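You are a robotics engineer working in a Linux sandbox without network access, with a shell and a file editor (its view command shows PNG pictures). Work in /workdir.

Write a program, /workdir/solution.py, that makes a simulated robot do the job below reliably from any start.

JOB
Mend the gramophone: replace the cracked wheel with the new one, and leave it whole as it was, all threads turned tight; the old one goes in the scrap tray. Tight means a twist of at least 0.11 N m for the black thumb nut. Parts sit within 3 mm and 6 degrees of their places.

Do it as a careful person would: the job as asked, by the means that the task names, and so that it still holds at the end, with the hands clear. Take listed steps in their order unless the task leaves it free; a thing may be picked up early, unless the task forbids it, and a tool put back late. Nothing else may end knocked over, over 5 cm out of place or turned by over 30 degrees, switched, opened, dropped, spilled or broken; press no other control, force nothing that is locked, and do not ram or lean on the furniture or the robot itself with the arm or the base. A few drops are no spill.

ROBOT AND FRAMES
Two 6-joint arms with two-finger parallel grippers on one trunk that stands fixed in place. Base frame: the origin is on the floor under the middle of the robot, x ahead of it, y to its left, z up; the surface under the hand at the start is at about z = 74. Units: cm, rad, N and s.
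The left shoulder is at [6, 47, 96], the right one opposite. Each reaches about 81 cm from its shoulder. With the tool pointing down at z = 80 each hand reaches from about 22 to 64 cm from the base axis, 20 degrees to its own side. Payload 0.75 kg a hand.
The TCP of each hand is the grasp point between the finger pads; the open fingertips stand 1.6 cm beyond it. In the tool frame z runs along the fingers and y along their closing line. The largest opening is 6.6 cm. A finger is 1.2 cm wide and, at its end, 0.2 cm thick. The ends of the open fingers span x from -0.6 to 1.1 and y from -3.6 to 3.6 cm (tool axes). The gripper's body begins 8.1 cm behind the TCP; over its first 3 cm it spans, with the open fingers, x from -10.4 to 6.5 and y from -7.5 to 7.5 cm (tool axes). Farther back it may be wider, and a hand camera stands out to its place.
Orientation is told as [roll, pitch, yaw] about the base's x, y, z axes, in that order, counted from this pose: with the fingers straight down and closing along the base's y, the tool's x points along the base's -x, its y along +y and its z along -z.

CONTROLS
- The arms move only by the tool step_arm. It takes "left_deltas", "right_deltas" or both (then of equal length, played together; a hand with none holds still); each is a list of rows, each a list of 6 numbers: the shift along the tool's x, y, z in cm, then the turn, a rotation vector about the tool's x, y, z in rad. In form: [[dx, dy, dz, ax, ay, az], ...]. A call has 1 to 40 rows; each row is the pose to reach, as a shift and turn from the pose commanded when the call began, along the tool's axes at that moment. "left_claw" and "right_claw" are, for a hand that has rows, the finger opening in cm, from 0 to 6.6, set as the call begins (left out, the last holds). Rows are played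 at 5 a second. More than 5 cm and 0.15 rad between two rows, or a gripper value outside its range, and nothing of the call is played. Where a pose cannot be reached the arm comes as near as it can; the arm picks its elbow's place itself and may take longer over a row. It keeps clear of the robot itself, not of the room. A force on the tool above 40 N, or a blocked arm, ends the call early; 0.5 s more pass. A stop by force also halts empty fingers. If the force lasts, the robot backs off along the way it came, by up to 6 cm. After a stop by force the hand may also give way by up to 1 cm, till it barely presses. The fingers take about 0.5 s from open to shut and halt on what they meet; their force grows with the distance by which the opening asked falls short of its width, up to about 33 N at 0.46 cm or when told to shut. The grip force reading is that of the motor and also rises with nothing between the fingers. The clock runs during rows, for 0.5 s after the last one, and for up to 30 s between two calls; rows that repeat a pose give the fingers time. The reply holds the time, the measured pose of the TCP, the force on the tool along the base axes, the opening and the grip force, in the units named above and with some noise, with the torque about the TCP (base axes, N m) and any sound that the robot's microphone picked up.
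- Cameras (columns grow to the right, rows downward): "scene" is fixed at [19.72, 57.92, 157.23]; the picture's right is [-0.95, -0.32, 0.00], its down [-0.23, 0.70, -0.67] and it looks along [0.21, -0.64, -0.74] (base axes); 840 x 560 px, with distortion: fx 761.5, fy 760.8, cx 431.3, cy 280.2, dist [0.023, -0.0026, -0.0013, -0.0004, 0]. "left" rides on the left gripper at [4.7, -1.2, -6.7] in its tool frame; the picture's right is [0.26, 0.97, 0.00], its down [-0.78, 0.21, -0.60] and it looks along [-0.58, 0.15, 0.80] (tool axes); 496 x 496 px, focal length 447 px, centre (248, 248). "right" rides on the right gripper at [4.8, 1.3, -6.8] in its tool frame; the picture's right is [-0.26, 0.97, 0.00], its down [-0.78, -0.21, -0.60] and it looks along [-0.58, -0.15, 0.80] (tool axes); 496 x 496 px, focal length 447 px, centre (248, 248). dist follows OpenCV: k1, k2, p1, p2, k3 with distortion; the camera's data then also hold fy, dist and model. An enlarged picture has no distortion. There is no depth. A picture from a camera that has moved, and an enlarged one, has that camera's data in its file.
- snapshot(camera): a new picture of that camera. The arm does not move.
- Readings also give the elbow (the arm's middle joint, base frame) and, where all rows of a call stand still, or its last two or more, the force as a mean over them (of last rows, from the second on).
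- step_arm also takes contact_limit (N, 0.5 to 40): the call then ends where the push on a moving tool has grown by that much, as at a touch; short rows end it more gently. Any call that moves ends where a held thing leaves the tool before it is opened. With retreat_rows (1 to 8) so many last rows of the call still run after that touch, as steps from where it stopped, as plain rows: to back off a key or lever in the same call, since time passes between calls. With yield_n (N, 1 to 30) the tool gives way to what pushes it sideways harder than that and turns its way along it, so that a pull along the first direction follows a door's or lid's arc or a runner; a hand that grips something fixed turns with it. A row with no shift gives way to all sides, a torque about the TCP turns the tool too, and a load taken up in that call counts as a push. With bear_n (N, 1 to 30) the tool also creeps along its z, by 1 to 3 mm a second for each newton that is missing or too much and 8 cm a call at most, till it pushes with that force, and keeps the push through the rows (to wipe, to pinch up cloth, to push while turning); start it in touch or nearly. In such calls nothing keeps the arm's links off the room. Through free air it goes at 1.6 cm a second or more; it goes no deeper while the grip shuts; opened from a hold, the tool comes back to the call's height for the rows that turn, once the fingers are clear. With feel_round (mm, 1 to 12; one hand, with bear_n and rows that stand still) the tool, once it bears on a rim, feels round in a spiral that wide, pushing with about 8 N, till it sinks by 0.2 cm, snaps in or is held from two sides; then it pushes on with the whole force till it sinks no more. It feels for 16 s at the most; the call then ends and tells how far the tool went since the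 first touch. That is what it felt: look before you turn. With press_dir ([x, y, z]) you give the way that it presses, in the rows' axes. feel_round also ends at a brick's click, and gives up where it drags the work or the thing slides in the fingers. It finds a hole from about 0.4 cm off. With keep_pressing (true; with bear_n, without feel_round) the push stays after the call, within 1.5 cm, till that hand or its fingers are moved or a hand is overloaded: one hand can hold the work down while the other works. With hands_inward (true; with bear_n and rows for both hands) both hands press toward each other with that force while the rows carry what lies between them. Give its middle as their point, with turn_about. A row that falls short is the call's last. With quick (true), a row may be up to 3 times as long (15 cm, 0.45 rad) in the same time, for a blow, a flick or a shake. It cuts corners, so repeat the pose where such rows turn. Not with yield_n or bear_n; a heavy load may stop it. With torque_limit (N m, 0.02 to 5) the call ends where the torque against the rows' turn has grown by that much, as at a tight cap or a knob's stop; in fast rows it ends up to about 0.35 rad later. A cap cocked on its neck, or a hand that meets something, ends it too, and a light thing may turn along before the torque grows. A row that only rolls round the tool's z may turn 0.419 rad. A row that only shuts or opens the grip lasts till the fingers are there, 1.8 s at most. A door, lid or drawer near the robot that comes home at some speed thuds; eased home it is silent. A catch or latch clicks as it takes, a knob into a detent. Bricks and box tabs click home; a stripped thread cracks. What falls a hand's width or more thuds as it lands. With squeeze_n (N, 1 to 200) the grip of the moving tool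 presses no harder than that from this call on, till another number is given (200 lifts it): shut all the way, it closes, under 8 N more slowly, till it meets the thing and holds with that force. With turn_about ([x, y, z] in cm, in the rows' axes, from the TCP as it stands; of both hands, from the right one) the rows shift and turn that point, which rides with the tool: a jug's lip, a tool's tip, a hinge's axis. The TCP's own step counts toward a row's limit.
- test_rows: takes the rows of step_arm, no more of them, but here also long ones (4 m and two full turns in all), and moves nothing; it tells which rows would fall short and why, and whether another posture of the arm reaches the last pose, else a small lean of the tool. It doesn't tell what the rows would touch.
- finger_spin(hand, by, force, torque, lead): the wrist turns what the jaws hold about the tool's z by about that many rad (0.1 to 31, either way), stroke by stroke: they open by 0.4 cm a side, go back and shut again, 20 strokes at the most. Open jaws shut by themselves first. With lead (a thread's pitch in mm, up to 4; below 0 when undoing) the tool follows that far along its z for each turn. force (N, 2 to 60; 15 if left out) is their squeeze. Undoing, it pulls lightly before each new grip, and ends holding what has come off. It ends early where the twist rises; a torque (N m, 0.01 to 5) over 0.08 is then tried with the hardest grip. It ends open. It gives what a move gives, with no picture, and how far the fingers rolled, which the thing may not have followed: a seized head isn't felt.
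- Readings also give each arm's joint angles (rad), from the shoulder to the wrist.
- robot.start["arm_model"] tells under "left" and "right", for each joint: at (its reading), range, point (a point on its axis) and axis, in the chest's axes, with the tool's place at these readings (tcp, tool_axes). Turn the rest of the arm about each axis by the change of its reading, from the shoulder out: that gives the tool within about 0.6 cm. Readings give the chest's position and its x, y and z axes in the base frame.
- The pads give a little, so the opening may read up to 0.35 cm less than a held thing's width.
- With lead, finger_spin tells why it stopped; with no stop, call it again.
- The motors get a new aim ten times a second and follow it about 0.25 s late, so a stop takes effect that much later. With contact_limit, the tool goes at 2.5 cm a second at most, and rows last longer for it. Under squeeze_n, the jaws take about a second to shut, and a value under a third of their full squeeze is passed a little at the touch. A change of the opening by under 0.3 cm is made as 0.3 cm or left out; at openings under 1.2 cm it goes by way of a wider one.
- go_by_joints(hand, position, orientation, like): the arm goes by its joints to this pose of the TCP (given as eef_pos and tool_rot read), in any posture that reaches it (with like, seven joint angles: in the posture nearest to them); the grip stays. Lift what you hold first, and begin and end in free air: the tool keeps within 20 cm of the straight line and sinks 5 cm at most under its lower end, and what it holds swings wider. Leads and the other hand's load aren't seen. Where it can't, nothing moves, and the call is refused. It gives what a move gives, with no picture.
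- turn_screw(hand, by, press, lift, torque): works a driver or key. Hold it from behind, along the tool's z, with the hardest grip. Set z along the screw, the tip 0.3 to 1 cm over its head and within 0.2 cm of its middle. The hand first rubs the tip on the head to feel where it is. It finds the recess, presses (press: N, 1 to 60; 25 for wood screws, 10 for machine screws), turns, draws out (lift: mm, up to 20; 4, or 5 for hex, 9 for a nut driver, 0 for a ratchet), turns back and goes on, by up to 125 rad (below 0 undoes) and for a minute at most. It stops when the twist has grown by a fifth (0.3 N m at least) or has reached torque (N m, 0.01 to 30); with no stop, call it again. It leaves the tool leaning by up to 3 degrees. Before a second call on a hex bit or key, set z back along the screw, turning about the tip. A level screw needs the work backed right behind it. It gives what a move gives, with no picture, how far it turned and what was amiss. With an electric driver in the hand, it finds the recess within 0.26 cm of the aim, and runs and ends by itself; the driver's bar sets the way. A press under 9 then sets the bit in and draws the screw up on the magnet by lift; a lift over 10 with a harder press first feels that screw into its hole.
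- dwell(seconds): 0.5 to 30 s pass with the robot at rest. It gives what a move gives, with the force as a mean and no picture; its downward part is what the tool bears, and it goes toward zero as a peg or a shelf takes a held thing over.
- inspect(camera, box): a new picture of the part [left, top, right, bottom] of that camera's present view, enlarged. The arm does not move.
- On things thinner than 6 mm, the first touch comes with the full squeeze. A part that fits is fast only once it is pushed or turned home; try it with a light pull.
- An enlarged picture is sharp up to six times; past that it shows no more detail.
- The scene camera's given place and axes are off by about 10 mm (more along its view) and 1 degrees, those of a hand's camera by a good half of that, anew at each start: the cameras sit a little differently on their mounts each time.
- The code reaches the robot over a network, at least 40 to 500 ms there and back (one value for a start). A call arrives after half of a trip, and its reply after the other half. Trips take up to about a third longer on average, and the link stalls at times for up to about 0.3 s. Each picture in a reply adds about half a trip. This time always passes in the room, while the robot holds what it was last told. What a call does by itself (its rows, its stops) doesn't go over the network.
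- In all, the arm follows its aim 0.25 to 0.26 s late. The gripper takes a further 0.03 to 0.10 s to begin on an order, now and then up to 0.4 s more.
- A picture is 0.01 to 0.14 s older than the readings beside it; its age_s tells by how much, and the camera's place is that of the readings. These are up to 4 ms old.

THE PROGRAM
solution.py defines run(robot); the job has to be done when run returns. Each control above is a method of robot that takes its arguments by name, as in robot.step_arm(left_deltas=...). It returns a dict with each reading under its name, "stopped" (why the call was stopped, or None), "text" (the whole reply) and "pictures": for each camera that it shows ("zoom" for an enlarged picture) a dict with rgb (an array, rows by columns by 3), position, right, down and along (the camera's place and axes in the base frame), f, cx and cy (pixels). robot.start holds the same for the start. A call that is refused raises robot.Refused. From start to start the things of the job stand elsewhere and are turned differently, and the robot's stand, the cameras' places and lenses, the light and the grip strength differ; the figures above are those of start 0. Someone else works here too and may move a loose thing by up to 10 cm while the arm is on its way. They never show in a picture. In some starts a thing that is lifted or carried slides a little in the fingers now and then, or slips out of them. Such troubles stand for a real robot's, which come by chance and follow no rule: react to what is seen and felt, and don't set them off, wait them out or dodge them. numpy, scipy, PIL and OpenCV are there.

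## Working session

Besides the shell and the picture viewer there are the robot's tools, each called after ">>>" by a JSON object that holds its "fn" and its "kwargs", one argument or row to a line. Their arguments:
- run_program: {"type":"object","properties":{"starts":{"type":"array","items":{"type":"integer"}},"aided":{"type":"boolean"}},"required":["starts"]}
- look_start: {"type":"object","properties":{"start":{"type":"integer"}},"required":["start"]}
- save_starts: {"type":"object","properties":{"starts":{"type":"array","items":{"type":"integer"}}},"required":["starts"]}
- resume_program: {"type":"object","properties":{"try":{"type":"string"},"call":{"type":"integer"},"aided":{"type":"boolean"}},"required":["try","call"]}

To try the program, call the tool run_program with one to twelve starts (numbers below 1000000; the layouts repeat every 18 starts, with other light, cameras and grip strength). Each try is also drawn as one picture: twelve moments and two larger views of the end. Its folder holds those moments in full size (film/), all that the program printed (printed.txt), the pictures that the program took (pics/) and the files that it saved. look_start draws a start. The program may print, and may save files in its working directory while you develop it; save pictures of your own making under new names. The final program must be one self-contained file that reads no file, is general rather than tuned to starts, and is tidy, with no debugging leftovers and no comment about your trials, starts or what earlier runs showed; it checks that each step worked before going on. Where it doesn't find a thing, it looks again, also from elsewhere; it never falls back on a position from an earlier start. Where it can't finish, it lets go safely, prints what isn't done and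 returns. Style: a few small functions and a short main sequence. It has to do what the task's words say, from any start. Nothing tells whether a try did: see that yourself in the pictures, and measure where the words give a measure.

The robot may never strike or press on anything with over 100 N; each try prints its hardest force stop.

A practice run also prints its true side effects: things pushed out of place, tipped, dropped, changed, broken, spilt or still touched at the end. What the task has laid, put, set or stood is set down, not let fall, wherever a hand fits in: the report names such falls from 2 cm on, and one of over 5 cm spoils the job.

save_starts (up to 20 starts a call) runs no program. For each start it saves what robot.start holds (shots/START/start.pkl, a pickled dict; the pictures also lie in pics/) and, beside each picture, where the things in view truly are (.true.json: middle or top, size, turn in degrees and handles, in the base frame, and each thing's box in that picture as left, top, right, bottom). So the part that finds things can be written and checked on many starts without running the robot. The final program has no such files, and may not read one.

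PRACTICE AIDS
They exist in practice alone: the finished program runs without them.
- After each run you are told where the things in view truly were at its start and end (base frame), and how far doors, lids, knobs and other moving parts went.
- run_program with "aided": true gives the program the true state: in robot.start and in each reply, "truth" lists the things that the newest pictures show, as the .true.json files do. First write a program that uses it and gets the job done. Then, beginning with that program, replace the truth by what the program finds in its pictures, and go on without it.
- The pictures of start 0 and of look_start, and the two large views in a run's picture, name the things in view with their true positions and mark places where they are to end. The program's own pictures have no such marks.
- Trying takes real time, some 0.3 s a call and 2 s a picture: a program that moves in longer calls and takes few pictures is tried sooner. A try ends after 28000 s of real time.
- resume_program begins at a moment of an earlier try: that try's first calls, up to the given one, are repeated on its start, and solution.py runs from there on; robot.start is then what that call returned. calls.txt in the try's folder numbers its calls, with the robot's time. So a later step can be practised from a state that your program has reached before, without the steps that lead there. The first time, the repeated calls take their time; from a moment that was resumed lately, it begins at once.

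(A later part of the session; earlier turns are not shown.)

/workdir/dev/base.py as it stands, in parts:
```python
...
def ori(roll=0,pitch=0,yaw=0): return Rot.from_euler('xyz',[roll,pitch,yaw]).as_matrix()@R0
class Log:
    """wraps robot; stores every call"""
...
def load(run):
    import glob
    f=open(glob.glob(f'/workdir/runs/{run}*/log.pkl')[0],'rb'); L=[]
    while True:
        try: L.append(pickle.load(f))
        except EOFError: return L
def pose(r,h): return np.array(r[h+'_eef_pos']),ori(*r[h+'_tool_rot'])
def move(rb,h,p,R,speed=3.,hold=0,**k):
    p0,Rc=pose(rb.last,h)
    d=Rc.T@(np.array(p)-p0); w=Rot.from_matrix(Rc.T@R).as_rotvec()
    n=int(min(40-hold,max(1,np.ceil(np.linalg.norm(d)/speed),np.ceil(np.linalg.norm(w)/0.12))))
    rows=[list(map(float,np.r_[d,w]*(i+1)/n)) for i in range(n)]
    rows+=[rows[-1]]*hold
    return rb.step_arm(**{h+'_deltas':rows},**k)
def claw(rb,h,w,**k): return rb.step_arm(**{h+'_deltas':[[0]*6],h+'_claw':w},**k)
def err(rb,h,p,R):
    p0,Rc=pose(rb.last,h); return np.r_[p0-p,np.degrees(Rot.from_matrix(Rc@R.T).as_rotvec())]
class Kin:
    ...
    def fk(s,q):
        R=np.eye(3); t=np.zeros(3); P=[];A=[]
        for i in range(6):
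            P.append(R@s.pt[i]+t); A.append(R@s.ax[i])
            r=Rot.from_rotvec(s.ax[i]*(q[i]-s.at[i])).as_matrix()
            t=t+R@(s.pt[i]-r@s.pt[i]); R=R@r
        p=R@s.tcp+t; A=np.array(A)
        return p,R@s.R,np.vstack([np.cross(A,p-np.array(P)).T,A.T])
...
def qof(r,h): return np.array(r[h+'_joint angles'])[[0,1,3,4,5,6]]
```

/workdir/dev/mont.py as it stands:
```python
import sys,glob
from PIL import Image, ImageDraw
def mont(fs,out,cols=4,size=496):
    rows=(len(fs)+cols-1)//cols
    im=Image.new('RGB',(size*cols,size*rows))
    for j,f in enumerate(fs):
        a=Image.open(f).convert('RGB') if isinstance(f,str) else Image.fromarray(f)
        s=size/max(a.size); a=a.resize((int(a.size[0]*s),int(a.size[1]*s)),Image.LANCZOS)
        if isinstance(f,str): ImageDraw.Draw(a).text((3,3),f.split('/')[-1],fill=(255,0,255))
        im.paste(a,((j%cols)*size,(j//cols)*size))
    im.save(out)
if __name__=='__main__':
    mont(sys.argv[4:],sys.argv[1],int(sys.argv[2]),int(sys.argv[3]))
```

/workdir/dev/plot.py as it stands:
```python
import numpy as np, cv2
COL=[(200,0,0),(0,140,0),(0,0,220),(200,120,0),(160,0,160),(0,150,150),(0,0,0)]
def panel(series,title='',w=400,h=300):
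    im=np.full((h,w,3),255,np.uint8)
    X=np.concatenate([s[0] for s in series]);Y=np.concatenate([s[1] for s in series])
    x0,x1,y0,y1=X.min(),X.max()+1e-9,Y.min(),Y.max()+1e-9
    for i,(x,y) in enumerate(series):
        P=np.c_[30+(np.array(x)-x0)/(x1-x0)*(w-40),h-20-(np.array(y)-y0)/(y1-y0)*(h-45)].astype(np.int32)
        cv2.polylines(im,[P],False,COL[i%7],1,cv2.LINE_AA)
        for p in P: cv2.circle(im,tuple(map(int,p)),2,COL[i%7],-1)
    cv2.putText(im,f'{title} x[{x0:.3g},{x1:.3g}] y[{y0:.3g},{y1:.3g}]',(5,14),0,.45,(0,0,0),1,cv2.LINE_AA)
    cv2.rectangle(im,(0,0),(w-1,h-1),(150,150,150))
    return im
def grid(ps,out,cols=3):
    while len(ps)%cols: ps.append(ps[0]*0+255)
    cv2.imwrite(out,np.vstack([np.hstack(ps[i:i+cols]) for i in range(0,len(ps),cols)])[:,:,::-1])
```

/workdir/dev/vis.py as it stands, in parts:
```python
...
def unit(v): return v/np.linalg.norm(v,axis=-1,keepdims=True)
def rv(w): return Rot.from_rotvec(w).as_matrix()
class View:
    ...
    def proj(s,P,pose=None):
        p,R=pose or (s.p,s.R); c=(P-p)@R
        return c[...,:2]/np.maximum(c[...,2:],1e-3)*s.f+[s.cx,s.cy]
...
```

View /workdir/pics/m.png

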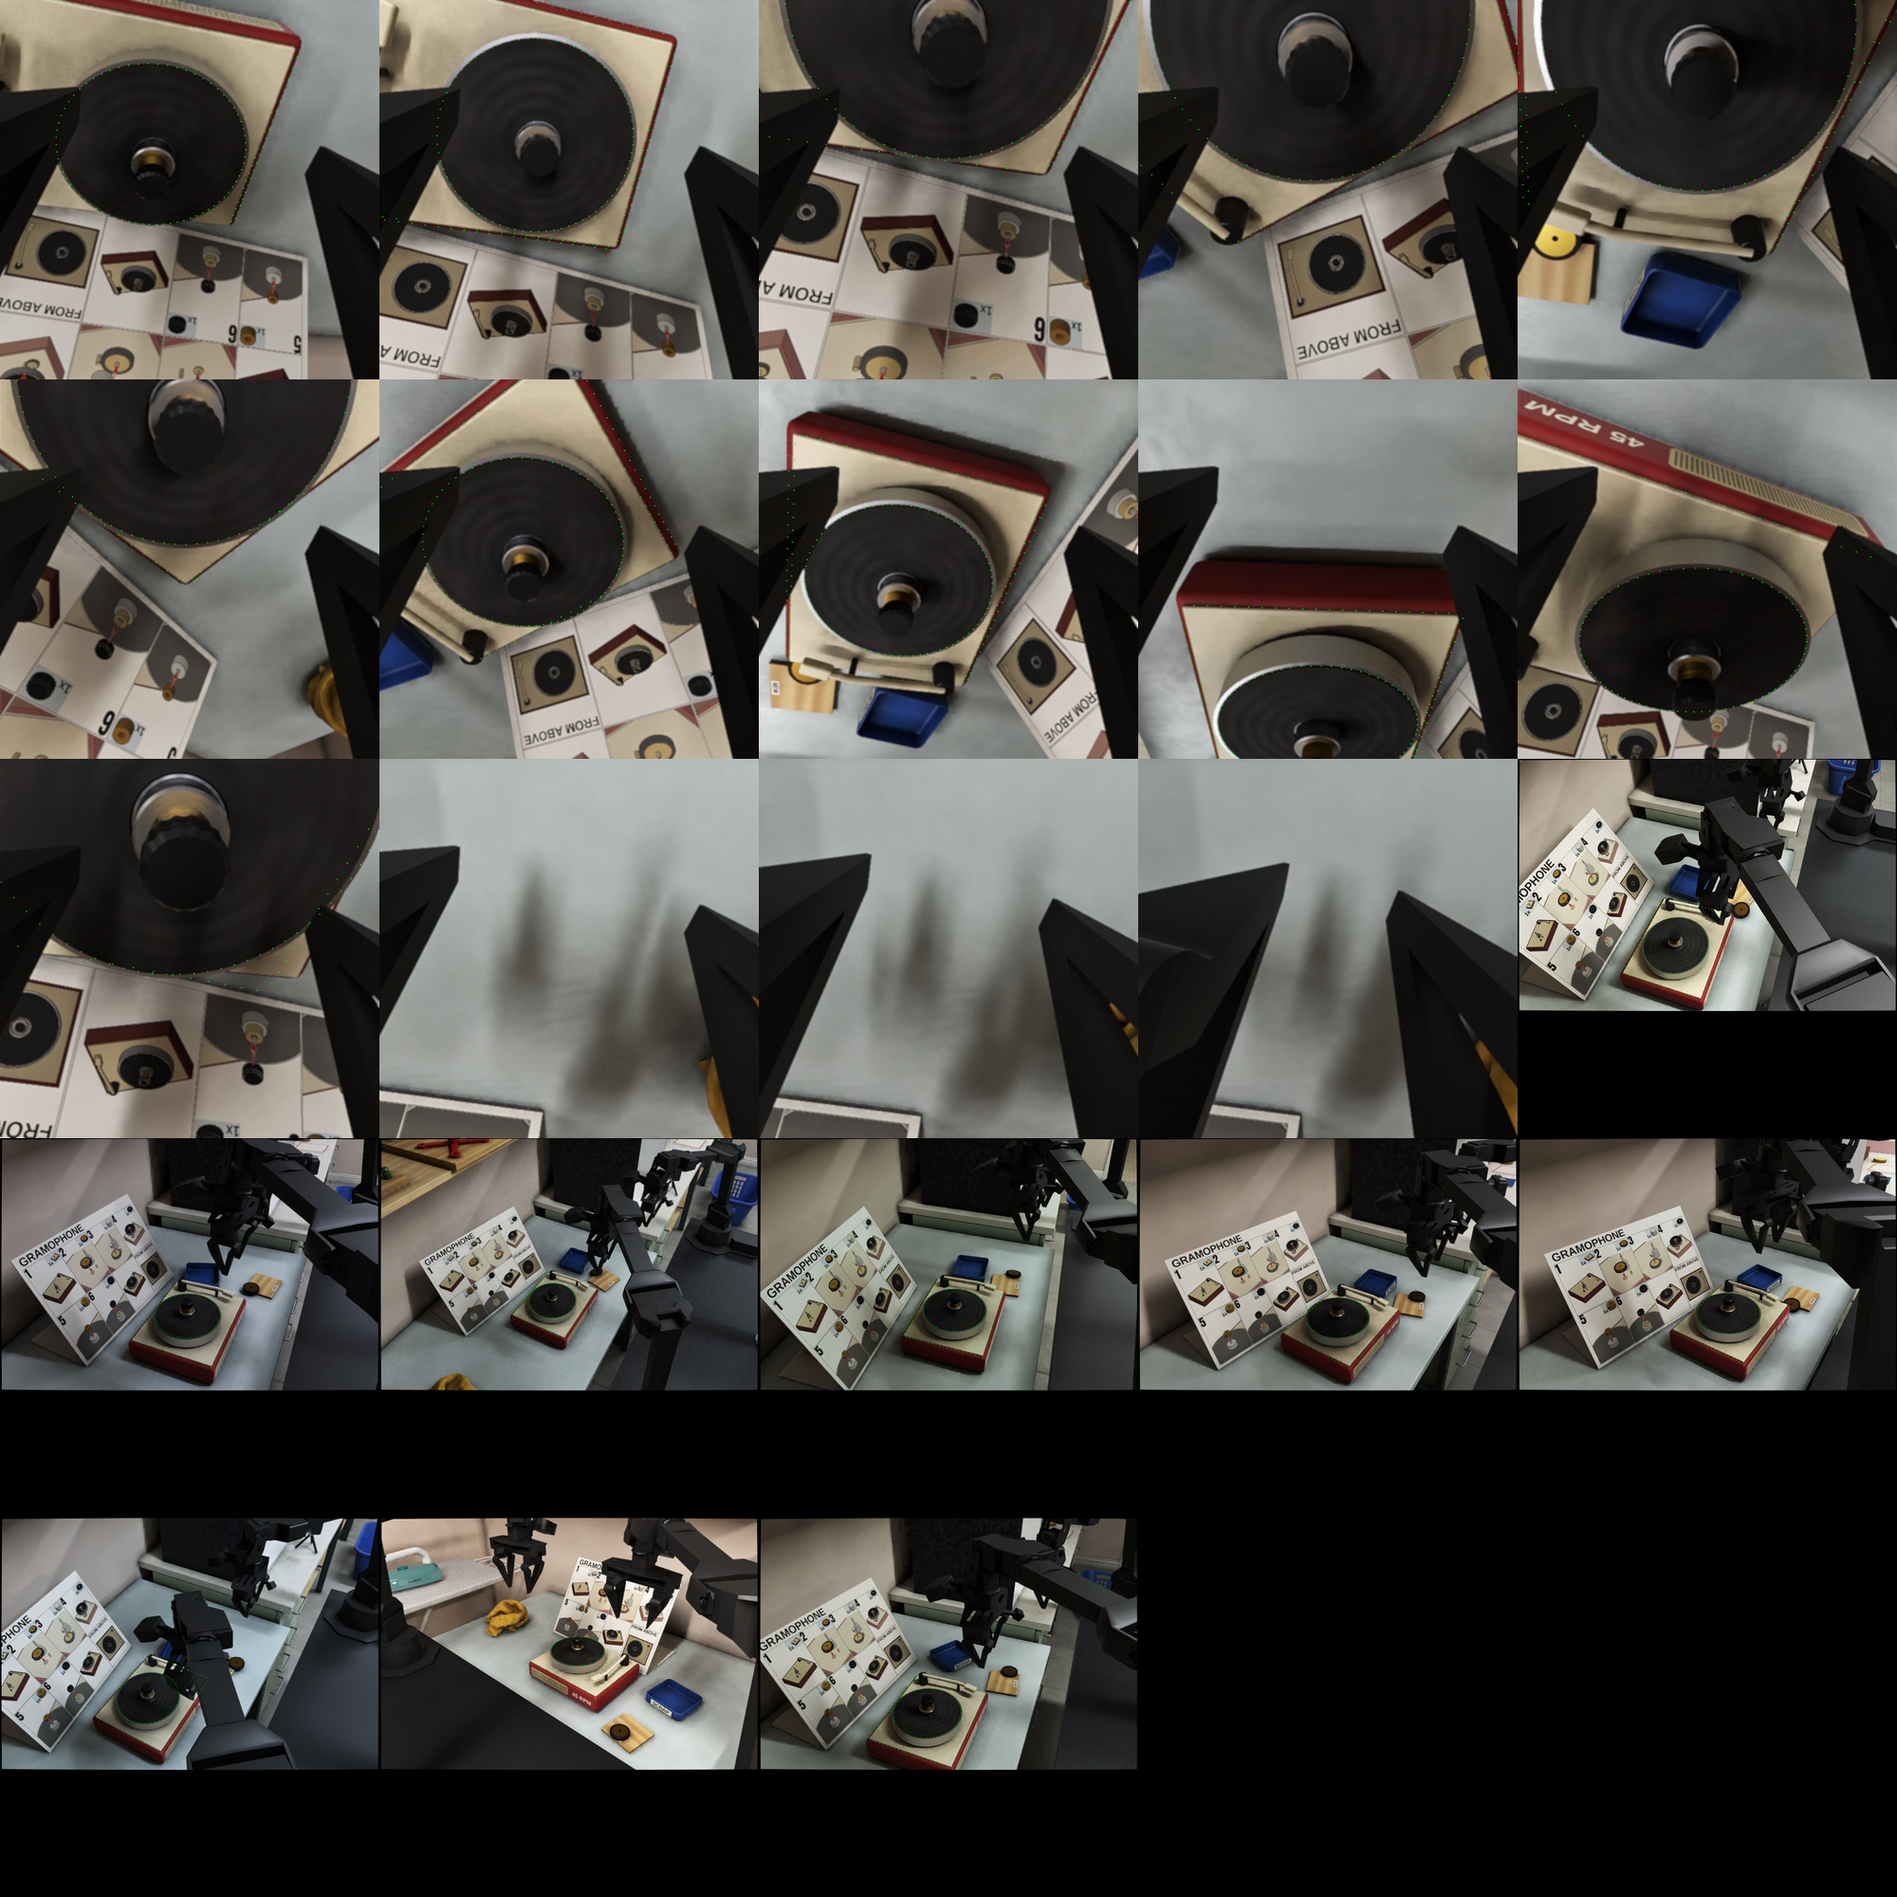

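```bash
cd /workdir; cat > dev/proto.py <<'E'
from base import *
D=Rot.from_rotvec(np.radians([3.2,-1.0,-3.8])).as_matrix()
S=np.array([43.5,10.5,0])
def go(rb,p,yaw=0,n=1,tol=.12,h='left',pitch=0,**k):
    R=D.T@ori(0,pitch,yaw); p=np.array(p,float)
    for i in range(n):
        p0,Rc=pose(rb.last,h)
        if i: r=move(rb,h,p0+.7*(p-p0),Rot.from_rotvec(.7*Rot.from_matrix(R@Rc.T).as_rotvec()).as_matrix()@Rc)
        else: r=move(rb,h,p,R,**k)
        if r['stopped']: print('STOP',r['stopped']); break
        if np.abs(err(rb,h,p,R)[:3]).max()<tol: break
    print(rb.n,'go',p,err(rb,h,p,R),r[h+'_force'],r[h+'_width'],i)
    return r
def truth(rb,*names,cam='scene'):
    r=rb.snapshot(camera=cam)
    for t in r['truth']:
        if any(n in t['name'] for n in names): print('   T',t['name'],t.get('centre'),t.get('size'),t.get('yaw'),t.get('tilt'),t.get('foot_top_z'))
def say(r):
    std=('t','left_','right_','chest','left joints','right joints')
    print('   R',r['t'],r['stopped'],r['left_eef_pos'],r['left_tool_rot'],r['left_force'],r['left_ft_torque'],r['left_width'],r['left_grasp_force'],[l for l in r['text'].split('\n') if not l.startswith(std[1:]) and not l.startswith('t:')])
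def zoom(rb,P,half=60,cam='scene'):
    from vis import View
    v=View(rb.start['pictures']['scene']); u=v.proj(np.array(P,float))
    return rb.inspect(camera=cam,box=[int(u[0]-half),int(u[1]-half),int(u[0]+half),int(u[1]+half)])
E
cat > solution.py <<'E'
import sys; sys.path.insert(0,'/workdir/dev')
from proto import *
def run(robot):
    rb=Log(robot)
    go(rb,S+[0,0,93],left_claw=4.5); go(rb,S+[0,0,90],n=5); zoom(rb,S+[0,0,87],45)
    go(rb,S+[0,0,87.7],n=5); zoom(rb,S+[0,0,87],45); rb.snapshot(camera='left')
    r=rb.finger_spin(hand='left',by=-6.28,lead=-1.0,force=30); say(r); print(r.keys()); truth(rb,'nut','spacer','platter'); zoom(rb,S+[0,0,87],45)
    r=rb.finger_spin(hand='left',by=-31,lead=-1.0,force=30); say(r); truth(rb,'nut','spacer','platter'); zoom(rb,S+[0,0,87],45)
    rb.snapshot(camera='left')
E
```

```text
(no output)
```

>>> {"fn": "run_program", "kwargs": {
  "starts": [12],
  "aided": true
}}

```text
start 12: the program ran to its end; ended at 139 s after 19 calls; force stops 0; side effects: none; picture: runs/006_start12/film.png
truly, at the start (base frame, cm): new wheel middle [34.2, -11.2, 75.2], turned -18.0 degrees; gramophone platter middle [43.5, 10.5, 82.6], turned -90.0 degrees; brass spacer middle [43.5, 10.5, 85.2], turned -90.0 degrees; black thumb nut middle [43.5, 10.5, 86.7], turned -90.0 degrees; scrap tray inside top [48.4, -18.4, 74.4], turned -100.0 degrees; spares board middle [33.5, -17.0, 74.4], turned -89.0 degrees; red portable gramophone middle [43.5, 8.0, 80.4], turned -90.0 degrees; scrap tray middle [48.4, -18.4, 75.5], turned -100.0 degrees
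truly, at the end (base frame, cm): new wheel middle [34.2, -11.2, 75.2], turned -18.0 degrees; gramophone platter middle [43.5, 10.5, 82.6], turned -1.0 degrees; brass spacer middle [43.5, 10.4, 85.2], turned 0.0 degrees; black thumb nut middle [43.6, 10.5, 86.7], turned -21.0 degrees; scrap tray inside top [48.4, -18.4, 74.4], turned -100.0 degrees; red portable gramophone middle [43.6, 8.0, 80.4], turned -90.0 degrees; gramophone leaflet middle [69.7, 14.5, 87.3], turned -100.0 degrees; scrap tray middle [48.4, -18.4, 75.5], turned -100.0 degrees; spares board middle [33.5, -17.0, 74.4], turned -89.0 degrees
1 go [43.5 10.5 93. ] [-0.25   0.34  -0.13   0.342  0.236  0.118] [-6.8, 4.8, -1.1] 4.51 0
6 go [43.5 10.5 90. ] [ 0.1    0.04  -0.27   0.243 -0.     0.006] [1.8, -1.6, -0.2] 4.51 4
10 go [43.5 10.5 87.7] [ 0.03   0.     0.01  -0.153 -0.083 -0.273] [-1.8, 0.8, 0.1] 4.51 2
   R 78.1 None [43.58, 9.74, 86.19] [0.052, 0.047, 1.955] [0.5, -1.1, 1.8] [0.03, -0.04, -0.03] 6.55 0.1 ['fingers rolled: -1.274', 'strokes: 4']
dict_keys(['stopped', 'text', 't', 'left_eef_pos', 'left_tool_rot', 'left_force', 'left_mean force', 'left_ft_torque', 'left_width', 'left_grasp_force', 'left_joint angles', 'left_elbow', 'right_eef_pos', 'right_tool_rot', 'right_force', 'right_mean force', 'right_ft_torque', 'right_width', 'right_grasp_force', 'right_joint angles', 'right_elbow', 'chest position', 'chest axes', 'fingers rolled', 'strokes', 'truth', 'pictures'])
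   T gramophone platter [43.5, 10.5, 82.6] [16.9, 16.9, 4.0] -23.0 0 [80.6, 84.6]
   T brass spacer [43.5, 10.5, 85.2] [2.4, 2.3, 1.2] -23.0 0 [84.6, 85.8]
   T black thumb nut [43.5, 10.5, 86.7] [2.8, 2.8, 1.6] -81.0 0 [85.9, 87.5]
   R 138.8 None [43.55, 10.09, 87.07] [0.049, 0.052, 1.946] [1.5, 0.0, 1.5] [-0.02, 0.06, -0.02] 6.58 0.0 ['fingers rolled: -1.396', 'strokes: 2']
   T gramophone platter [43.5, 10.5, 82.6] [16.9, 16.9, 4.0] -1.0 0 [80.6, 84.6]
   T brass spacer [43.5, 10.4, 85.2] [2.4, 2.3, 1.2] 0.0 0 [84.6, 85.8]
   T black thumb nut [43.6, 10.5, 86.7] [2.8, 2.8, 1.6] -21.0 0 [85.9, 87.5]
```

```bash
cd /workdir; cat runs/006_start12/calls.txt | tail -10; python3 dev/mont.py pics/m.png 3 500 runs/006_start12/pics/*zoom.png $(ls runs/006_start12/pics/*left.png | tail -2)
```

```text
10 8.9 s step_arm
11 9.0 s inspect
12 9.1 s snapshot
13 78.1 s finger_spin
14 78.2 s snapshot
15 78.3 s inspect
16 138.8 s finger_spin
17 138.9 s snapshot
18 139.0 s inspect
19 139.1 s snapshot
```

View /workdir/pics/m.png

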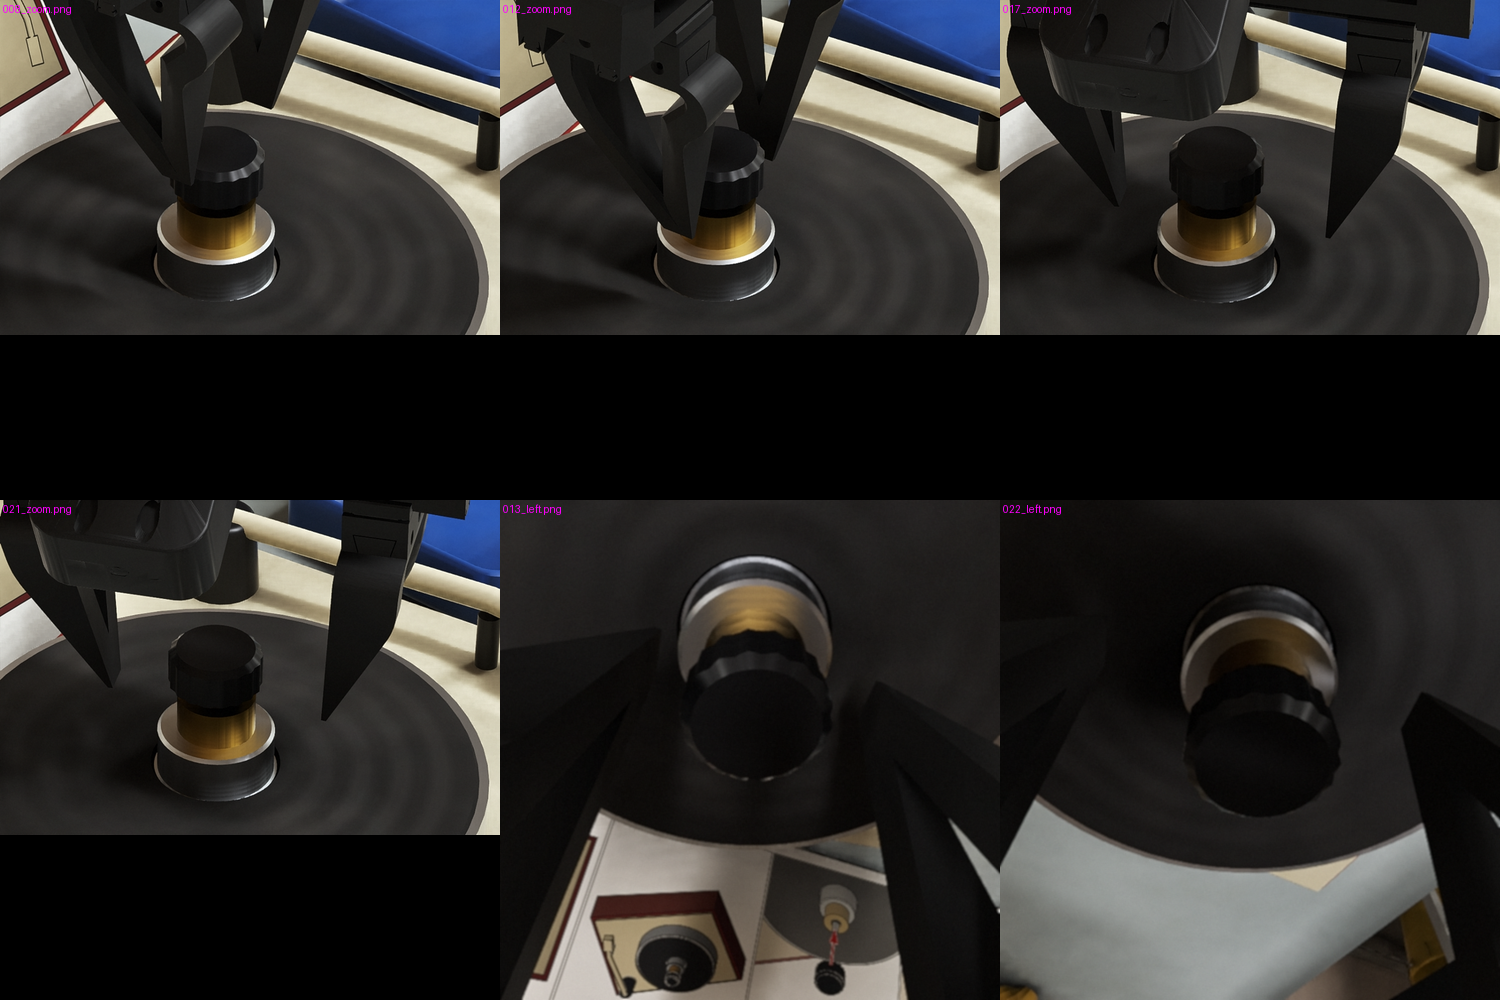

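```bash
cd /workdir; cat >> dev/proto.py <<'E'
def roll(rb,a,dz=0,step=.4,h='left',**k):
    n=int(np.ceil(abs(a)/step))
    return rb.step_arm(**{h+'_deltas':[[0,0,dz*(i+1)/n,0,0,a*(i+1)/n] for i in range(n)]},**k)
def dz(rb,d,n=1,hold=0,h='left',**k):
    return rb.step_arm(**{h+'_deltas':[[0,0,d*min(1,(i+1)/n),0,0,0] for i in range(n+hold)]},**k)
E
cat > solution.py <<'E'
import sys; sys.path.insert(0,'/workdir/dev')
from proto import *
def run(robot):
    rb=Log(robot)
    say(roll(rb,2.0,left_claw=4.0))
    for i in range(8):
        say(claw(rb,'left',0))
        say(roll(rb,-3.14)); truth(rb,'nut','spacer','platter','portable')
        z0=rb.last['left_eef_pos'][2]
        say(dz(rb,-1.5,3,2)); truth(rb,'nut','portable')
        r=rb.snapshot(camera='left')
        if [t for t in r['truth'] if 'nut' in t['name']][0]['centre'][2]>87.5: break
        say(dz(rb,1.5,3))
        say(claw(rb,'left',4.0))
        say(roll(rb,3.14))
    zoom(rb,S+[0,0,87],45)
E
```

```text
(no output)
```

>>> {"fn": "resume_program", "kwargs": {
  "try": "006_start12",
  "call": 12,
  "aided": true
}}

```text
start 12: the program crashed; ended at 86 s after 73 calls; force stops 0; side effects: none; picture: runs/007_start12/film.png
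truly, at the start (base frame, cm): new wheel middle [34.2, -11.2, 75.2], turned -18.0 degrees; gramophone platter middle [43.5, 10.5, 82.6], turned -90.0 degrees; brass spacer middle [43.5, 10.5, 85.2], turned -90.0 degrees; black thumb nut middle [43.5, 10.5, 86.7], turned -90.0 degrees; scrap tray inside top [48.4, -18.4, 74.4], turned -100.0 degrees; spares board middle [33.5, -17.0, 74.4], turned -89.0 degrees; red portable gramophone middle [43.5, 8.0, 80.4], turned -90.0 degrees; scrap tray middle [48.4, -18.4, 75.5], turned -100.0 degrees
truly, at the end (base frame, cm): new wheel middle [34.2, -11.2, 75.2], turned -18.0 degrees; gramophone platter middle [43.1, 11.0, 82.6], turned -89.0 degrees; brass spacer middle [43.0, 11.1, 85.2], turned -168.0 degrees; black thumb nut middle [43.0, 11.0, 87.1], turned -101.0 degrees; scrap tray inside top [48.4, -18.4, 74.4], turned -100.0 degrees; red portable gramophone middle [43.1, 8.6, 80.4], turned -88.0 degrees; gramophone leaflet middle [69.7, 14.5, 87.3], turned -100.0 degrees; scrap tray middle [48.4, -18.4, 75.5], turned -100.0 degrees; spares board middle [33.5, -17.0, 74.4], turned -89.0 degrees
 spacer [43.0, 11.1, 85.2] [2.4, 2.3, 1.2] 12.0 0 [84.6, 85.8]
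   T black thumb nut [43.0, 11.1, 87.0] [2.8, 2.8, 1.6] 79.0 0 [86.2, 87.8]
   T red portable gramophone [43.1, 8.6, 80.4] [27.0, 22.0, 12.8] -88.0 0 [74.0, 86.7]
   R 71.7 None [42.96, 11.15, 86.93] [0.031, 0.042, 1.203] [-2.7, 2.2, -14.1] [-0.04, -0.02, -0.05] 2.35 32.9 []
   T black thumb nut [43.0, 11.1, 87.0] [2.8, 2.8, 1.6] 80.0 0 [86.2, 87.9]
   T red portable gramophone [43.1, 8.6, 80.4] [27.0, 22.0, 12.8] -88.0 0 [74.0, 86.7]
   R 73.1 None [43.01, 11.12, 86.9] [0.028, 0.044, 1.203] [0.1, 2.1, 5.8] [0.13, 0.19, -0.12] 2.35 33.0 []
   R 74.0 None [43.31, 10.82, 86.88] [0.009, 0.052, 1.204] [1.6, -1.3, -0.7] [0.04, 0.05, -0.05] 3.95 0.0 []
   R 76.2 None [43.2, 10.85, 86.91] [-0.014, -0.047, -1.92] [-2.7, 2.2, -0.2] [-0.01, 0.04, 0.03] 3.95 0.0 []
   R 77.2 None [42.94, 10.94, 86.9] [-0.023, -0.043, -1.932] [-6.6, 6.0, 4.0] [-0.04, -0.12, 0.06] 2.35 33.3 []
   R 79.4 None [42.92, 10.91, 86.9] [0.024, 0.047, 1.194] [-4.4, 5.0, 3.1] [-0.04, 0.09, -0.05] 2.35 32.9 []
   T gramophone platter [43.1, 11.0, 82.6] [16.9, 16.9, 4.0] -89.0 0 [80.6, 84.6]
   T brass spacer [43.0, 11.1, 85.2] [2.4, 2.3, 1.2] -168.0 1 [84.6, 85.9]
   T black thumb nut [43.0, 11.0, 87.1] [2.8, 2.8, 1.6] -101.0 0 [86.3, 87.9]
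   T red portable gramophone [43.1, 8.6, 80.4] [27.0, 22.0, 12.8] -88.0 0 [74.0, 86.7]
   R 81.1 None [42.89, 10.93, 86.93] [0.026, 0.047, 1.201] [-2.6, 1.0, -15.5] [-0.22, -0.22, -0.02] 2.35 32.5 []
   T black thumb nut [43.0, 11.0, 87.1] [2.8, 2.8, 1.6] -101.0 0 [86.3, 87.9]
   T red portable gramophone [43.1, 8.6, 80.4] [27.0, 22.0, 12.8] -88.0 0 [74.0, 86.7]
   R 82.5 None [42.91, 10.91, 86.91] [0.025, 0.047, 1.203] [-6.0, 5.7, -0.9] [0.03, 0.15, -0.05] 2.35 33.2 []
   R 83.4 None [43.13, 10.72, 87.07] [0.016, 0.051, 1.203] [-4.6, 3.7, -0.4] [0.04, 0.02, 0.0] 4.03 0.0 []
   R 85.6 None [43.24, 10.64, 87.08] [-0.009, -0.054, -1.925] [0.1, -0.5, 0.1] [-0.01, 0.03, 0.08] 4.03 0.0 []
Traceback (most recent call last):
  File "solution.py", line 16, in run
    zoom(rb,S+[0,0,87],45)
    ~~~~^^^^^^^^^^^^^^^^^^
  File "/workdir/dev/proto.py", line 23, in zoom
    v=View(rb.start['pictures']['scene']); u=v.proj(np.array(P,float))
           ~~~~~~~~~~~~~~~~~~~~^^^^^^^^^
KeyError: 'scene'
```

```bash
cd /workdir; cut -c1-170 runs/007*/printed.txt | grep -v -e spacer -e platter | head -48
```

```text
   R 10.7 None [43.44, 10.63, 87.45] [0.002, -0.056, -1.921] [-1.0, 1.0, 1.1] [0.04, 0.08, 0.0] 4.0 0.0 []
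   R 11.7 None [43.49, 10.62, 87.46] [0.003, -0.056, -1.93] [0.4, 0.4, 1.2] [0.12, 0.09, 0.13] 2.63 33.0 []
   R 13.8 None [43.2, 10.05, 87.5] [-0.012, 0.066, 1.185] [2.4, -3.1, -0.1] [0.13, 0.12, -0.12] 2.58 32.9 []
   T black thumb nut [43.5, 10.5, 86.7] [2.8, 2.8, 1.6] 85.0 0 [85.9, 87.6]
   T red portable gramophone [43.5, 8.0, 80.4] [27.0, 22.0, 12.8] -90.0 0 [74.0, 86.8]
   R 15.5 None [43.06, 10.24, 87.53] [0.005, 0.058, 1.195] [2.7, -5.3, -10.2] [-0.2, -0.17, -0.07] 2.6 33.5 []
   T black thumb nut [43.3, 10.7, 86.8] [2.8, 2.8, 1.6] 85.0 0 [86.0, 87.6]
   T red portable gramophone [43.4, 8.2, 80.4] [27.0, 22.0, 12.8] -90.0 0 [74.0, 86.8]
   R 16.9 None [43.09, 10.22, 87.5] [0.002, 0.058, 1.196] [1.6, -2.6, 5.6] [0.12, 0.21, -0.01] 2.6 32.8 []
   R 17.8 None [43.2, 10.21, 87.49] [-0.001, 0.056, 1.196] [0.7, -1.4, 1.3] [0.03, 0.09, -0.04] 4.0 0.0 []
   R 20.0 None [43.11, 10.52, 87.26] [-0.007, -0.052, -1.925] [-4.6, 2.8, 0.0] [-0.05, -0.01, 0.1] 4.0 0.1 []
   R 21.0 None [43.18, 10.51, 87.27] [-0.003, -0.051, -1.934] [-2.6, 2.8, -0.4] [0.09, 0.11, 0.07] 2.63 33.0 []
   R 23.1 None [43.26, 10.63, 87.3] [0.005, 0.05, 1.189] [-1.7, 1.6, 4.2] [-0.09, -0.17, -0.11] 2.63 32.5 []
   T black thumb nut [43.3, 10.7, 86.8] [2.8, 2.8, 1.6] -98.0 0 [86.0, 87.6]
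   T red portable gramophone [43.3, 8.2, 80.4] [27.0, 22.0, 12.8] -90.0 0 [74.0, 86.7]
   R 24.8 None [43.21, 10.69, 87.35] [0.012, 0.051, 1.199] [0.9, -1.0, -12.9] [-0.2, -0.19, -0.02] 2.63 32.7 []
   T black thumb nut [43.3, 10.7, 86.8] [2.8, 2.8, 1.6] -98.0 0 [86.0, 87.6]
   T red portable gramophone [43.3, 8.2, 80.4] [27.0, 22.0, 12.8] -89.0 0 [74.0, 86.8]
   R 26.2 None [43.24, 10.67, 87.33] [0.01, 0.051, 1.199] [-0.9, 0.5, -0.9] [0.05, 0.09, 0.01] 2.63 32.1 []
   R 27.1 None [43.3, 10.55, 87.15] [0.003, 0.056, 1.201] [0.6, 0.0, 0.2] [-0.01, -0.09, -0.01] 4.03 0.0 []
   R 29.3 None [43.27, 10.65, 87.14] [-0.007, -0.053, -1.918] [-2.5, 2.5, -0.3] [-0.03, 0.0, 0.08] 4.03 0.0 []
   R 30.3 None [43.26, 10.68, 87.13] [-0.007, -0.051, -1.93] [-1.5, 1.4, 1.1] [0.0, 0.05, 0.06] 2.46 33.0 []
   R 32.4 None [43.16, 10.51, 87.15] [0.007, 0.056, 1.19] [-2.1, 3.4, 0.2] [-0.06, -0.05, -0.06] 2.46 33.0 []
   T black thumb nut [43.3, 10.7, 86.8] [2.8, 2.8, 1.6] 80.0 0 [86.0, 87.6]
   T red portable gramophone [43.3, 8.2, 80.4] [27.0, 22.0, 12.8] -89.0 0 [74.0, 86.7]
   R 34.1 None [42.96, 10.68, 87.2] [0.023, 0.051, 1.199] [-3.0, 2.0, -14.3] [-0.27, -0.18, 0.01] 2.46 33.1 []
   T black thumb nut [43.1, 10.9, 86.8] [2.8, 2.8, 1.6] 80.0 0 [86.0, 87.7]
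   T red portable gramophone [43.2, 8.4, 80.4] [27.0, 22.0, 12.8] -89.0 0 [74.0, 86.8]
   R 35.5 None [42.99, 10.66, 87.17] [0.021, 0.051, 1.199] [-1.5, 1.2, -0.4] [0.05, 0.19, -0.02] 2.46 32.9 []
   R 36.4 None [43.29, 10.38, 87.18] [0.002, 0.058, 1.201] [2.7, -2.9, 0.9] [0.05, 0.04, -0.05] 3.95 0.0 []
   R 38.6 None [43.22, 10.53, 87.12] [-0.007, -0.052, -1.923] [-2.0, 1.7, -0.2] [-0.02, -0.03, 0.1] 3.95 0.1 []
   R 39.6 None [42.99, 10.61, 87.06] [-0.017, -0.047, -1.932] [-1.4, 0.7, 4.2] [0.04, 0.07, 0.07] 2.44 33.5 []
   R 41.7 None [43.15, 10.9, 87.05] [0.021, 0.047, 1.19] [-0.3, 2.7, 6.1] [-0.09, -0.11, -0.1] 2.41 33.4 []
   T black thumb nut [43.1, 10.9, 86.9] [2.8, 2.8, 1.6] -101.0 0 [86.1, 87.7]
   T red portable gramophone [43.2, 8.4, 80.4] [27.0, 22.0, 12.8] -89.0 0 [74.0, 86.7]
   R 43.4 None [43.1, 10.92, 87.08] [0.024, 0.045, 1.202] [0.1, 0.4, -13.0] [-0.15, -0.19, -0.08] 2.41 33.4 []
   T black thumb nut [43.1, 10.9, 86.9] [2.8, 2.8, 1.6] -100.0 0 [86.1, 87.7]
   T red portable gramophone [43.2, 8.4, 80.4] [27.0, 22.0, 12.8] -89.0 0 [74.0, 86.7]
   R 44.8 None [43.14, 10.9, 87.05] [0.021, 0.047, 1.201] [-0.1, 1.4, 7.0] [0.18, 0.27, -0.07] 2.41 33.1 []
   R 45.7 None [43.4, 10.65, 87.04] [0.004, 0.052, 1.202] [1.7, -1.7, 0.2] [0.08, 0.0, -0.02] 4.03 0.1 []
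   R 47.9 None [43.33, 10.73, 87.05] [-0.009, -0.053, -1.92] [-0.6, 0.9, -0.1] [0.04, 0.04, 0.02] 4.03 0.0 []
   R 48.9 None [43.07, 10.81, 87.02] [-0.019, -0.047, -1.928] [-6.0, 5.8, 2.2] [-0.07, 0.0, 0.05] 2.41 32.6 []
   R 51.0 None [43.02, 10.73, 87.0] [0.019, 0.051, 1.192] [-1.5, 1.9, 2.3] [0.02, 0.17, -0.06] 2.38 33.2 []
   T black thumb nut [43.1, 10.9, 86.9] [2.8, 2.8, 1.6] 79.0 0 [86.1, 87.7]
   T red portable gramophone [43.2, 8.4, 80.4] [27.0, 22.0, 12.8] -89.0 0 [74.0, 86.7]
   R 52.7 None [42.98, 10.75, 87.02] [0.021, 0.049, 1.201] [-1.7, 1.5, -13.8] [-0.23, -0.15, -0.07] 2.38 33.1 []
   T black thumb nut [43.1, 10.9, 86.9] [2.8, 2.8, 1.6] 79.0 0 [86.1, 87.8]
   T red portable gramophone [43.2, 8.4, 80.4] [27.0, 22.0, 12.8] -89.0 0 [74.0, 86.7]
```

```bash
cd /workdir/dev; python3 -c "
from plot import *
from base import *
Q=[];T=[];C=[]
for s in (12,1):
    a=np.load(f'/workdir/runs/005_start{s}/hyst.npy'); L=load(f'005_start{s}/'[:-1] if s==12 else '005_start1/../005_start1/.'[:10]) if 0 else None
    f=open(f'/workdir/runs/005_start{s}/log.pkl','rb'); L=[]
    try:
        while 1: L.append(pickle.load(f))
    except EOFError: pass
    K=Kin(L[0][2]['arm_model']['left'])
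    q=np.array([qof(r,'left') for n,k,r in L[3:]]); Q.append(q); C.append(a[:,:6])
    T.append(np.array([-K.fk(qq)[2].T@np.r_[x[12:15]/100,x[15:18]] for qq,x in zip(q,a)]))
    for j in range(6): print(j,np.polyfit(T[-1][:,j],(C[-1]-q)[:,j],1)*1e3)
    print(np.c_[(q-q[0])*1e3][-14:])
grid([panel([((c[:,j]-c[0,j])*1e3,(q[:,j]-c[0,j])*1e3) for c,q in zip(C,Q)],f'j{j}') for j in range(6)]+[panel([((c[:,j]-q[:,j])*1e3,t[:,j]) for c,q,t in zip(C,Q,T)],f'tau{j}') for j in range(6)],'/workdir/pics/m.png')
"
sed -i "s#runs/{run}\*/log.pkl')\[0\]#runs/{run}'+('' if '_' in run else '*')+'/log.pkl')[0]#" base.py
```

```text
0 [6.332 1.097]
1 [6.952 2.019]
2 [  1.966 -49.743]
3 [ 6.263 -0.127]
4 [ 1.724 20.855]
5 [80.793  5.414]
[[  4.  21. -23.   3.  14.   4.]
 [  4.  21. -23.   5.  19.   4.]
 [  4.  21. -23.   5.  19.   6.]
 [  6.  21. -23.   8.  19.   6.]
 [  7.  21. -18.  10.  23.   9.]
 [  9.  23. -18.  10.  23.   9.]
 [ 11.  23. -11.  12.  25.  13.]
 [ 11.  23. -11.  12.  25.  13.]
 [ 13.  25. -11.  14.  30.  16.]
 [ 14.  27. -11.  15.  32.  16.]
 [ 16.  28. -11.  17.  35.  18.]
 [ 16.  28. -11.  17.  35.  18.]
 [ 16.  28. -11.  17.  35.  18.]
 [ 16.  28. -11.  17.  35.  18.]]
0 [11.097  1.164]
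1 [ 8.844 -1.145]
2 [ -0.102 -42.046]
3 [6.199 0.629]
4 [ 3.023 16.212]
5 [56.265  1.22 ]
[[-4.  9. -5.  5. 15. -2.]
 [-4.  9. -5.  7. 12.  0.]
 [-4.  9. -5. 12.  8.  2.]
 [-2.  9. -2. 12.  6.  4.]
 [ 2. 11.  5. 14. 12.  9.]
 [ 3. 11.  7. 14.  8.  9.]
 [ 5. 12.  9. 16. 15.  9.]
 [ 7. 12. 14. 16.  8. 12.]
 [ 9. 16. 14. 19. 20. 14.]
 [10. 16. 14. 19. 19. 16.]
 [10. 21. 14. 21. 29. 16.]
 [10. 21. 14. 21. 29. 16.]
 [10. 21. 14. 21. 29. 16.]
 [10. 21. 14. 21. 29. 16.]]
```

View /workdir/pics/m.png

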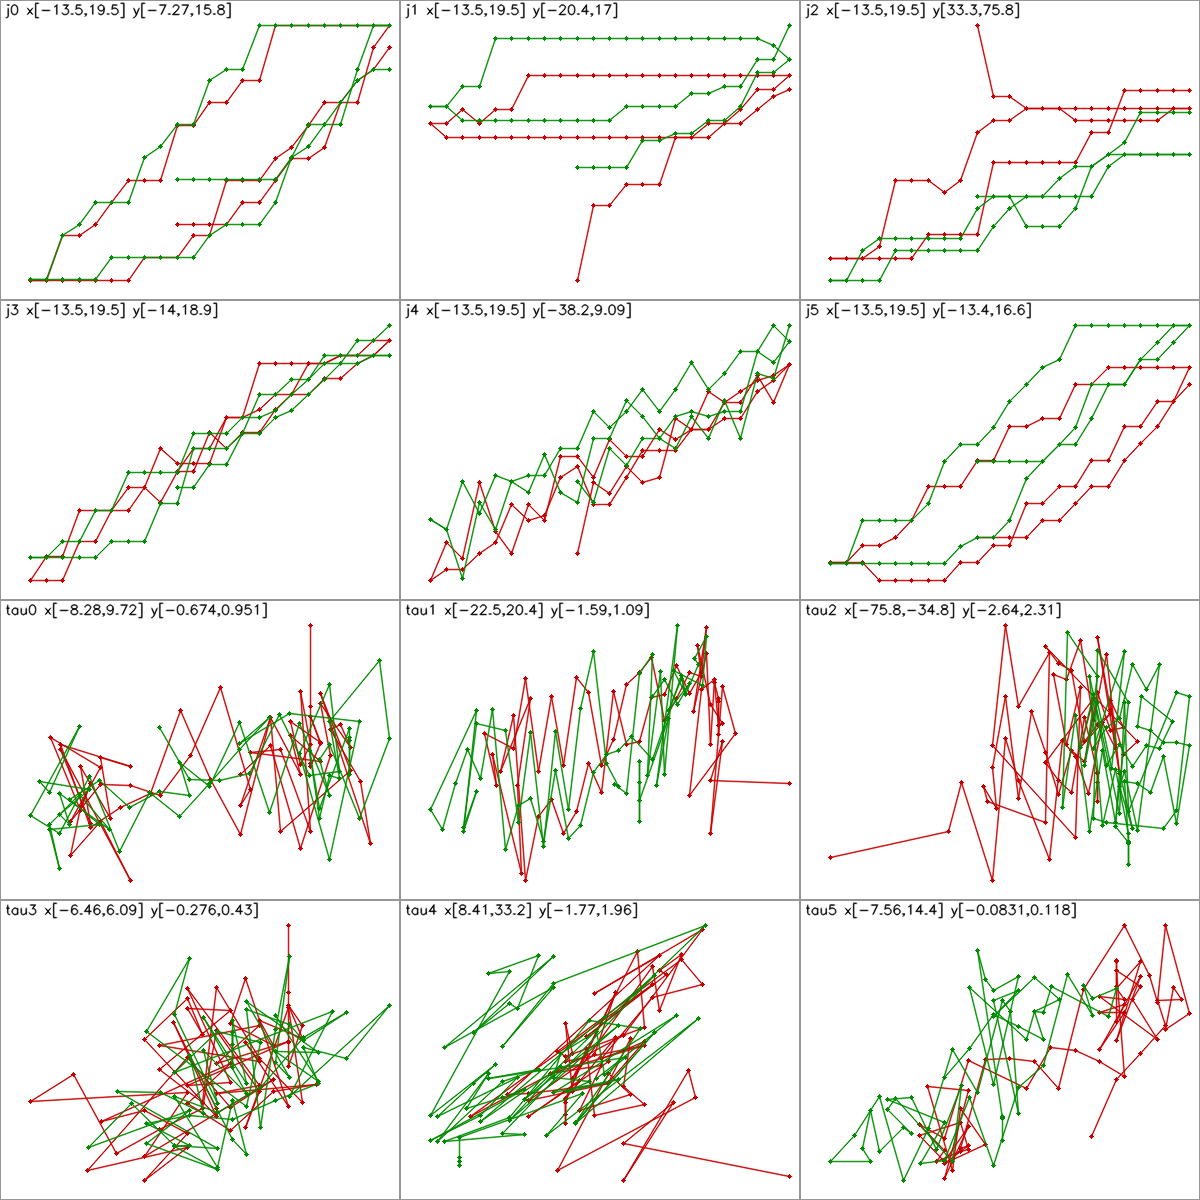

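```bash
cd /workdir; cat > dev/proto.py <<'E'
from vis import *
S=np.array([43.5,10.5,0]); Z=np.array([0,0,1.])
def rvec(R): return Rot.from_matrix(R).as_rotvec()
class Hand:
    def __init__(s,rb,side,D=(0,0,0),shift=(0,0,0)):
        s.rb=rb; s.side=side; s.D=rv(np.radians(D)); s.shift=np.array(shift,float); s.sh=np.array([6,47 if side=='left' else -47,96.])
    def rd(s,k): return s.rb.last[s.side+'_'+k]
    @property
    def p(s): return np.array(s.rd('eef_pos'))+s.shift
    @property
    def R(s): return s.D@ori(*s.rd('tool_rot'))
    def step(s,d=(0,0,0),w=(0,0,0),speed=3.,claw=None,hold=0,**k):
        Rc=rv(-.025*unit(np.cross(Z,s.p-s.sh)))@ori(*s.rd('tool_rot'))
        row=np.r_[Rc.T@np.array(d,float),w]
        pure=np.abs(row[[0,1,3,4]]).max()<1e-9
        n=int(min(40-hold,max(1,np.ceil(np.linalg.norm(d)/speed),np.ceil(np.linalg.norm(w)/(.4 if pure else .14)))))
        if claw is not None: k[s.side+'_claw']=claw
        r=s.rb.step_arm(**{s.side+'_deltas':[(row*min(1,(i+1)/n)).tolist() for i in range(n+hold)]},**k)
        if r['stopped']: print('STOP',r['stopped'])
        return r
    def move(s,p,R=None,**k): return s.step(p-s.p,(0,0,0) if R is None else rvec(s.R.T@R),**k)
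    def go(s,p,R,tol=.3,**k):
        s.move(p,R,**k)
        for i in range(3):
            if np.linalg.norm(p-s.p)<tol: break
            s.step(.8*(p-s.p),.8*rvec(s.R.T@R))
        print(s.rb.n,'go',p,s.p-p,np.degrees(rvec(s.R@R.T)))
    def swing(s,e,dz=0,**k):
        e=np.r_[e[:2],0]; return s.step(e+dz*Z,s.R.T@np.cross(s.R[:,2],e)/20,**k)
    def down(s,p,tol=.07,n=6):
        if s.p[2]-p[2]>.8: s.swing(p-s.p,p[2]+.5-s.p[2],speed=.7)
        for i in range(n):
            e=p-s.p; print('     ',e)
            if np.hypot(*e[:2])<tol and e[2]>-.1: break
            s.swing(.8*e,min(0,e[2]) if e[2]<-.05 else 0,speed=.3)
        print(s.rb.n,'down',p,s.p-p,np.degrees(s.R[:2,2]),s.rd('force'))
def truth(rb,*names,cam='scene'):
    r=rb.snapshot(camera=cam) if cam else rb.last; out={}
    for t in r['truth']:
        for n in names:
            if n in t['name']: print('   T',t['name'],t.get('centre'),t.get('size'),t.get('yaw'),t.get('tilt'),t.get('foot_top_z')); out[n]=t
    return out
def say(r,h='left'):
    std=('t','left_','right_','chest','left joints','right joints')
    print('   R',r['t'],r['stopped'],r[h+'_eef_pos'],r[h+'_tool_rot'],r[h+'_force'],r[h+'_ft_torque'],r[h+'_width'],r[h+'_grasp_force'],[l for l in r['text'].split('\n') if not l.startswith(std[1:]) and not l.startswith('t:')])
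def zoom(rb,P,half=45,cam='scene'):
    v=View(pickle.load(open('/workdir/shots/12/start.pkl','rb'))['pictures']['scene']); u=v.proj(np.array(P,float))
    return rb.inspect(camera=cam,box=[int(u[0]-half),int(u[1]-half),int(u[0]+half),int(u[1]+half)])
def left(rb): return Hand(rb,'left',(3.2,-1,-3.8),(.12,.15,0))
E
cat > solution.py <<'E'
import sys; sys.path.insert(0,'/workdir/dev')
from proto import *
def run(robot):
    rb=Log(robot); L=left(rb)
    L.go(S+[0,0,91],ori(),claw=4.2); rb.snapshot(camera='scene')
    L.step(w=(0,0,L.rd('joint angles')[6]+2.9))
    L.down(S+[0,0,87.7])
    for i in range(9):
        L.down(S+[0,0,87.7+.09*i])
        if L.p[2]<87.6+.09*i: L.step((0,0,87.7+.09*i-L.p[2]))
        say(L.step(claw=0))
        n=15; say(rb.step_arm(left_deltas=[[0,0,0,0,0,-5.8*(j+1)/n] for j in range(n)]))
        say(L.step((0,0,.7),speed=.35,hold=2)); t=truth(rb,'nut','portable',cam=None)
        if t['nut']['centre'][2]>87.0+.1*i: break
        L.step((0,0,-.6),claw=4.0)
        L.step(w=(0,0,5.8))
    zoom(rb,S+[0,0,87],45); rb.snapshot(camera='left')
E
```

```text
(no output)
```

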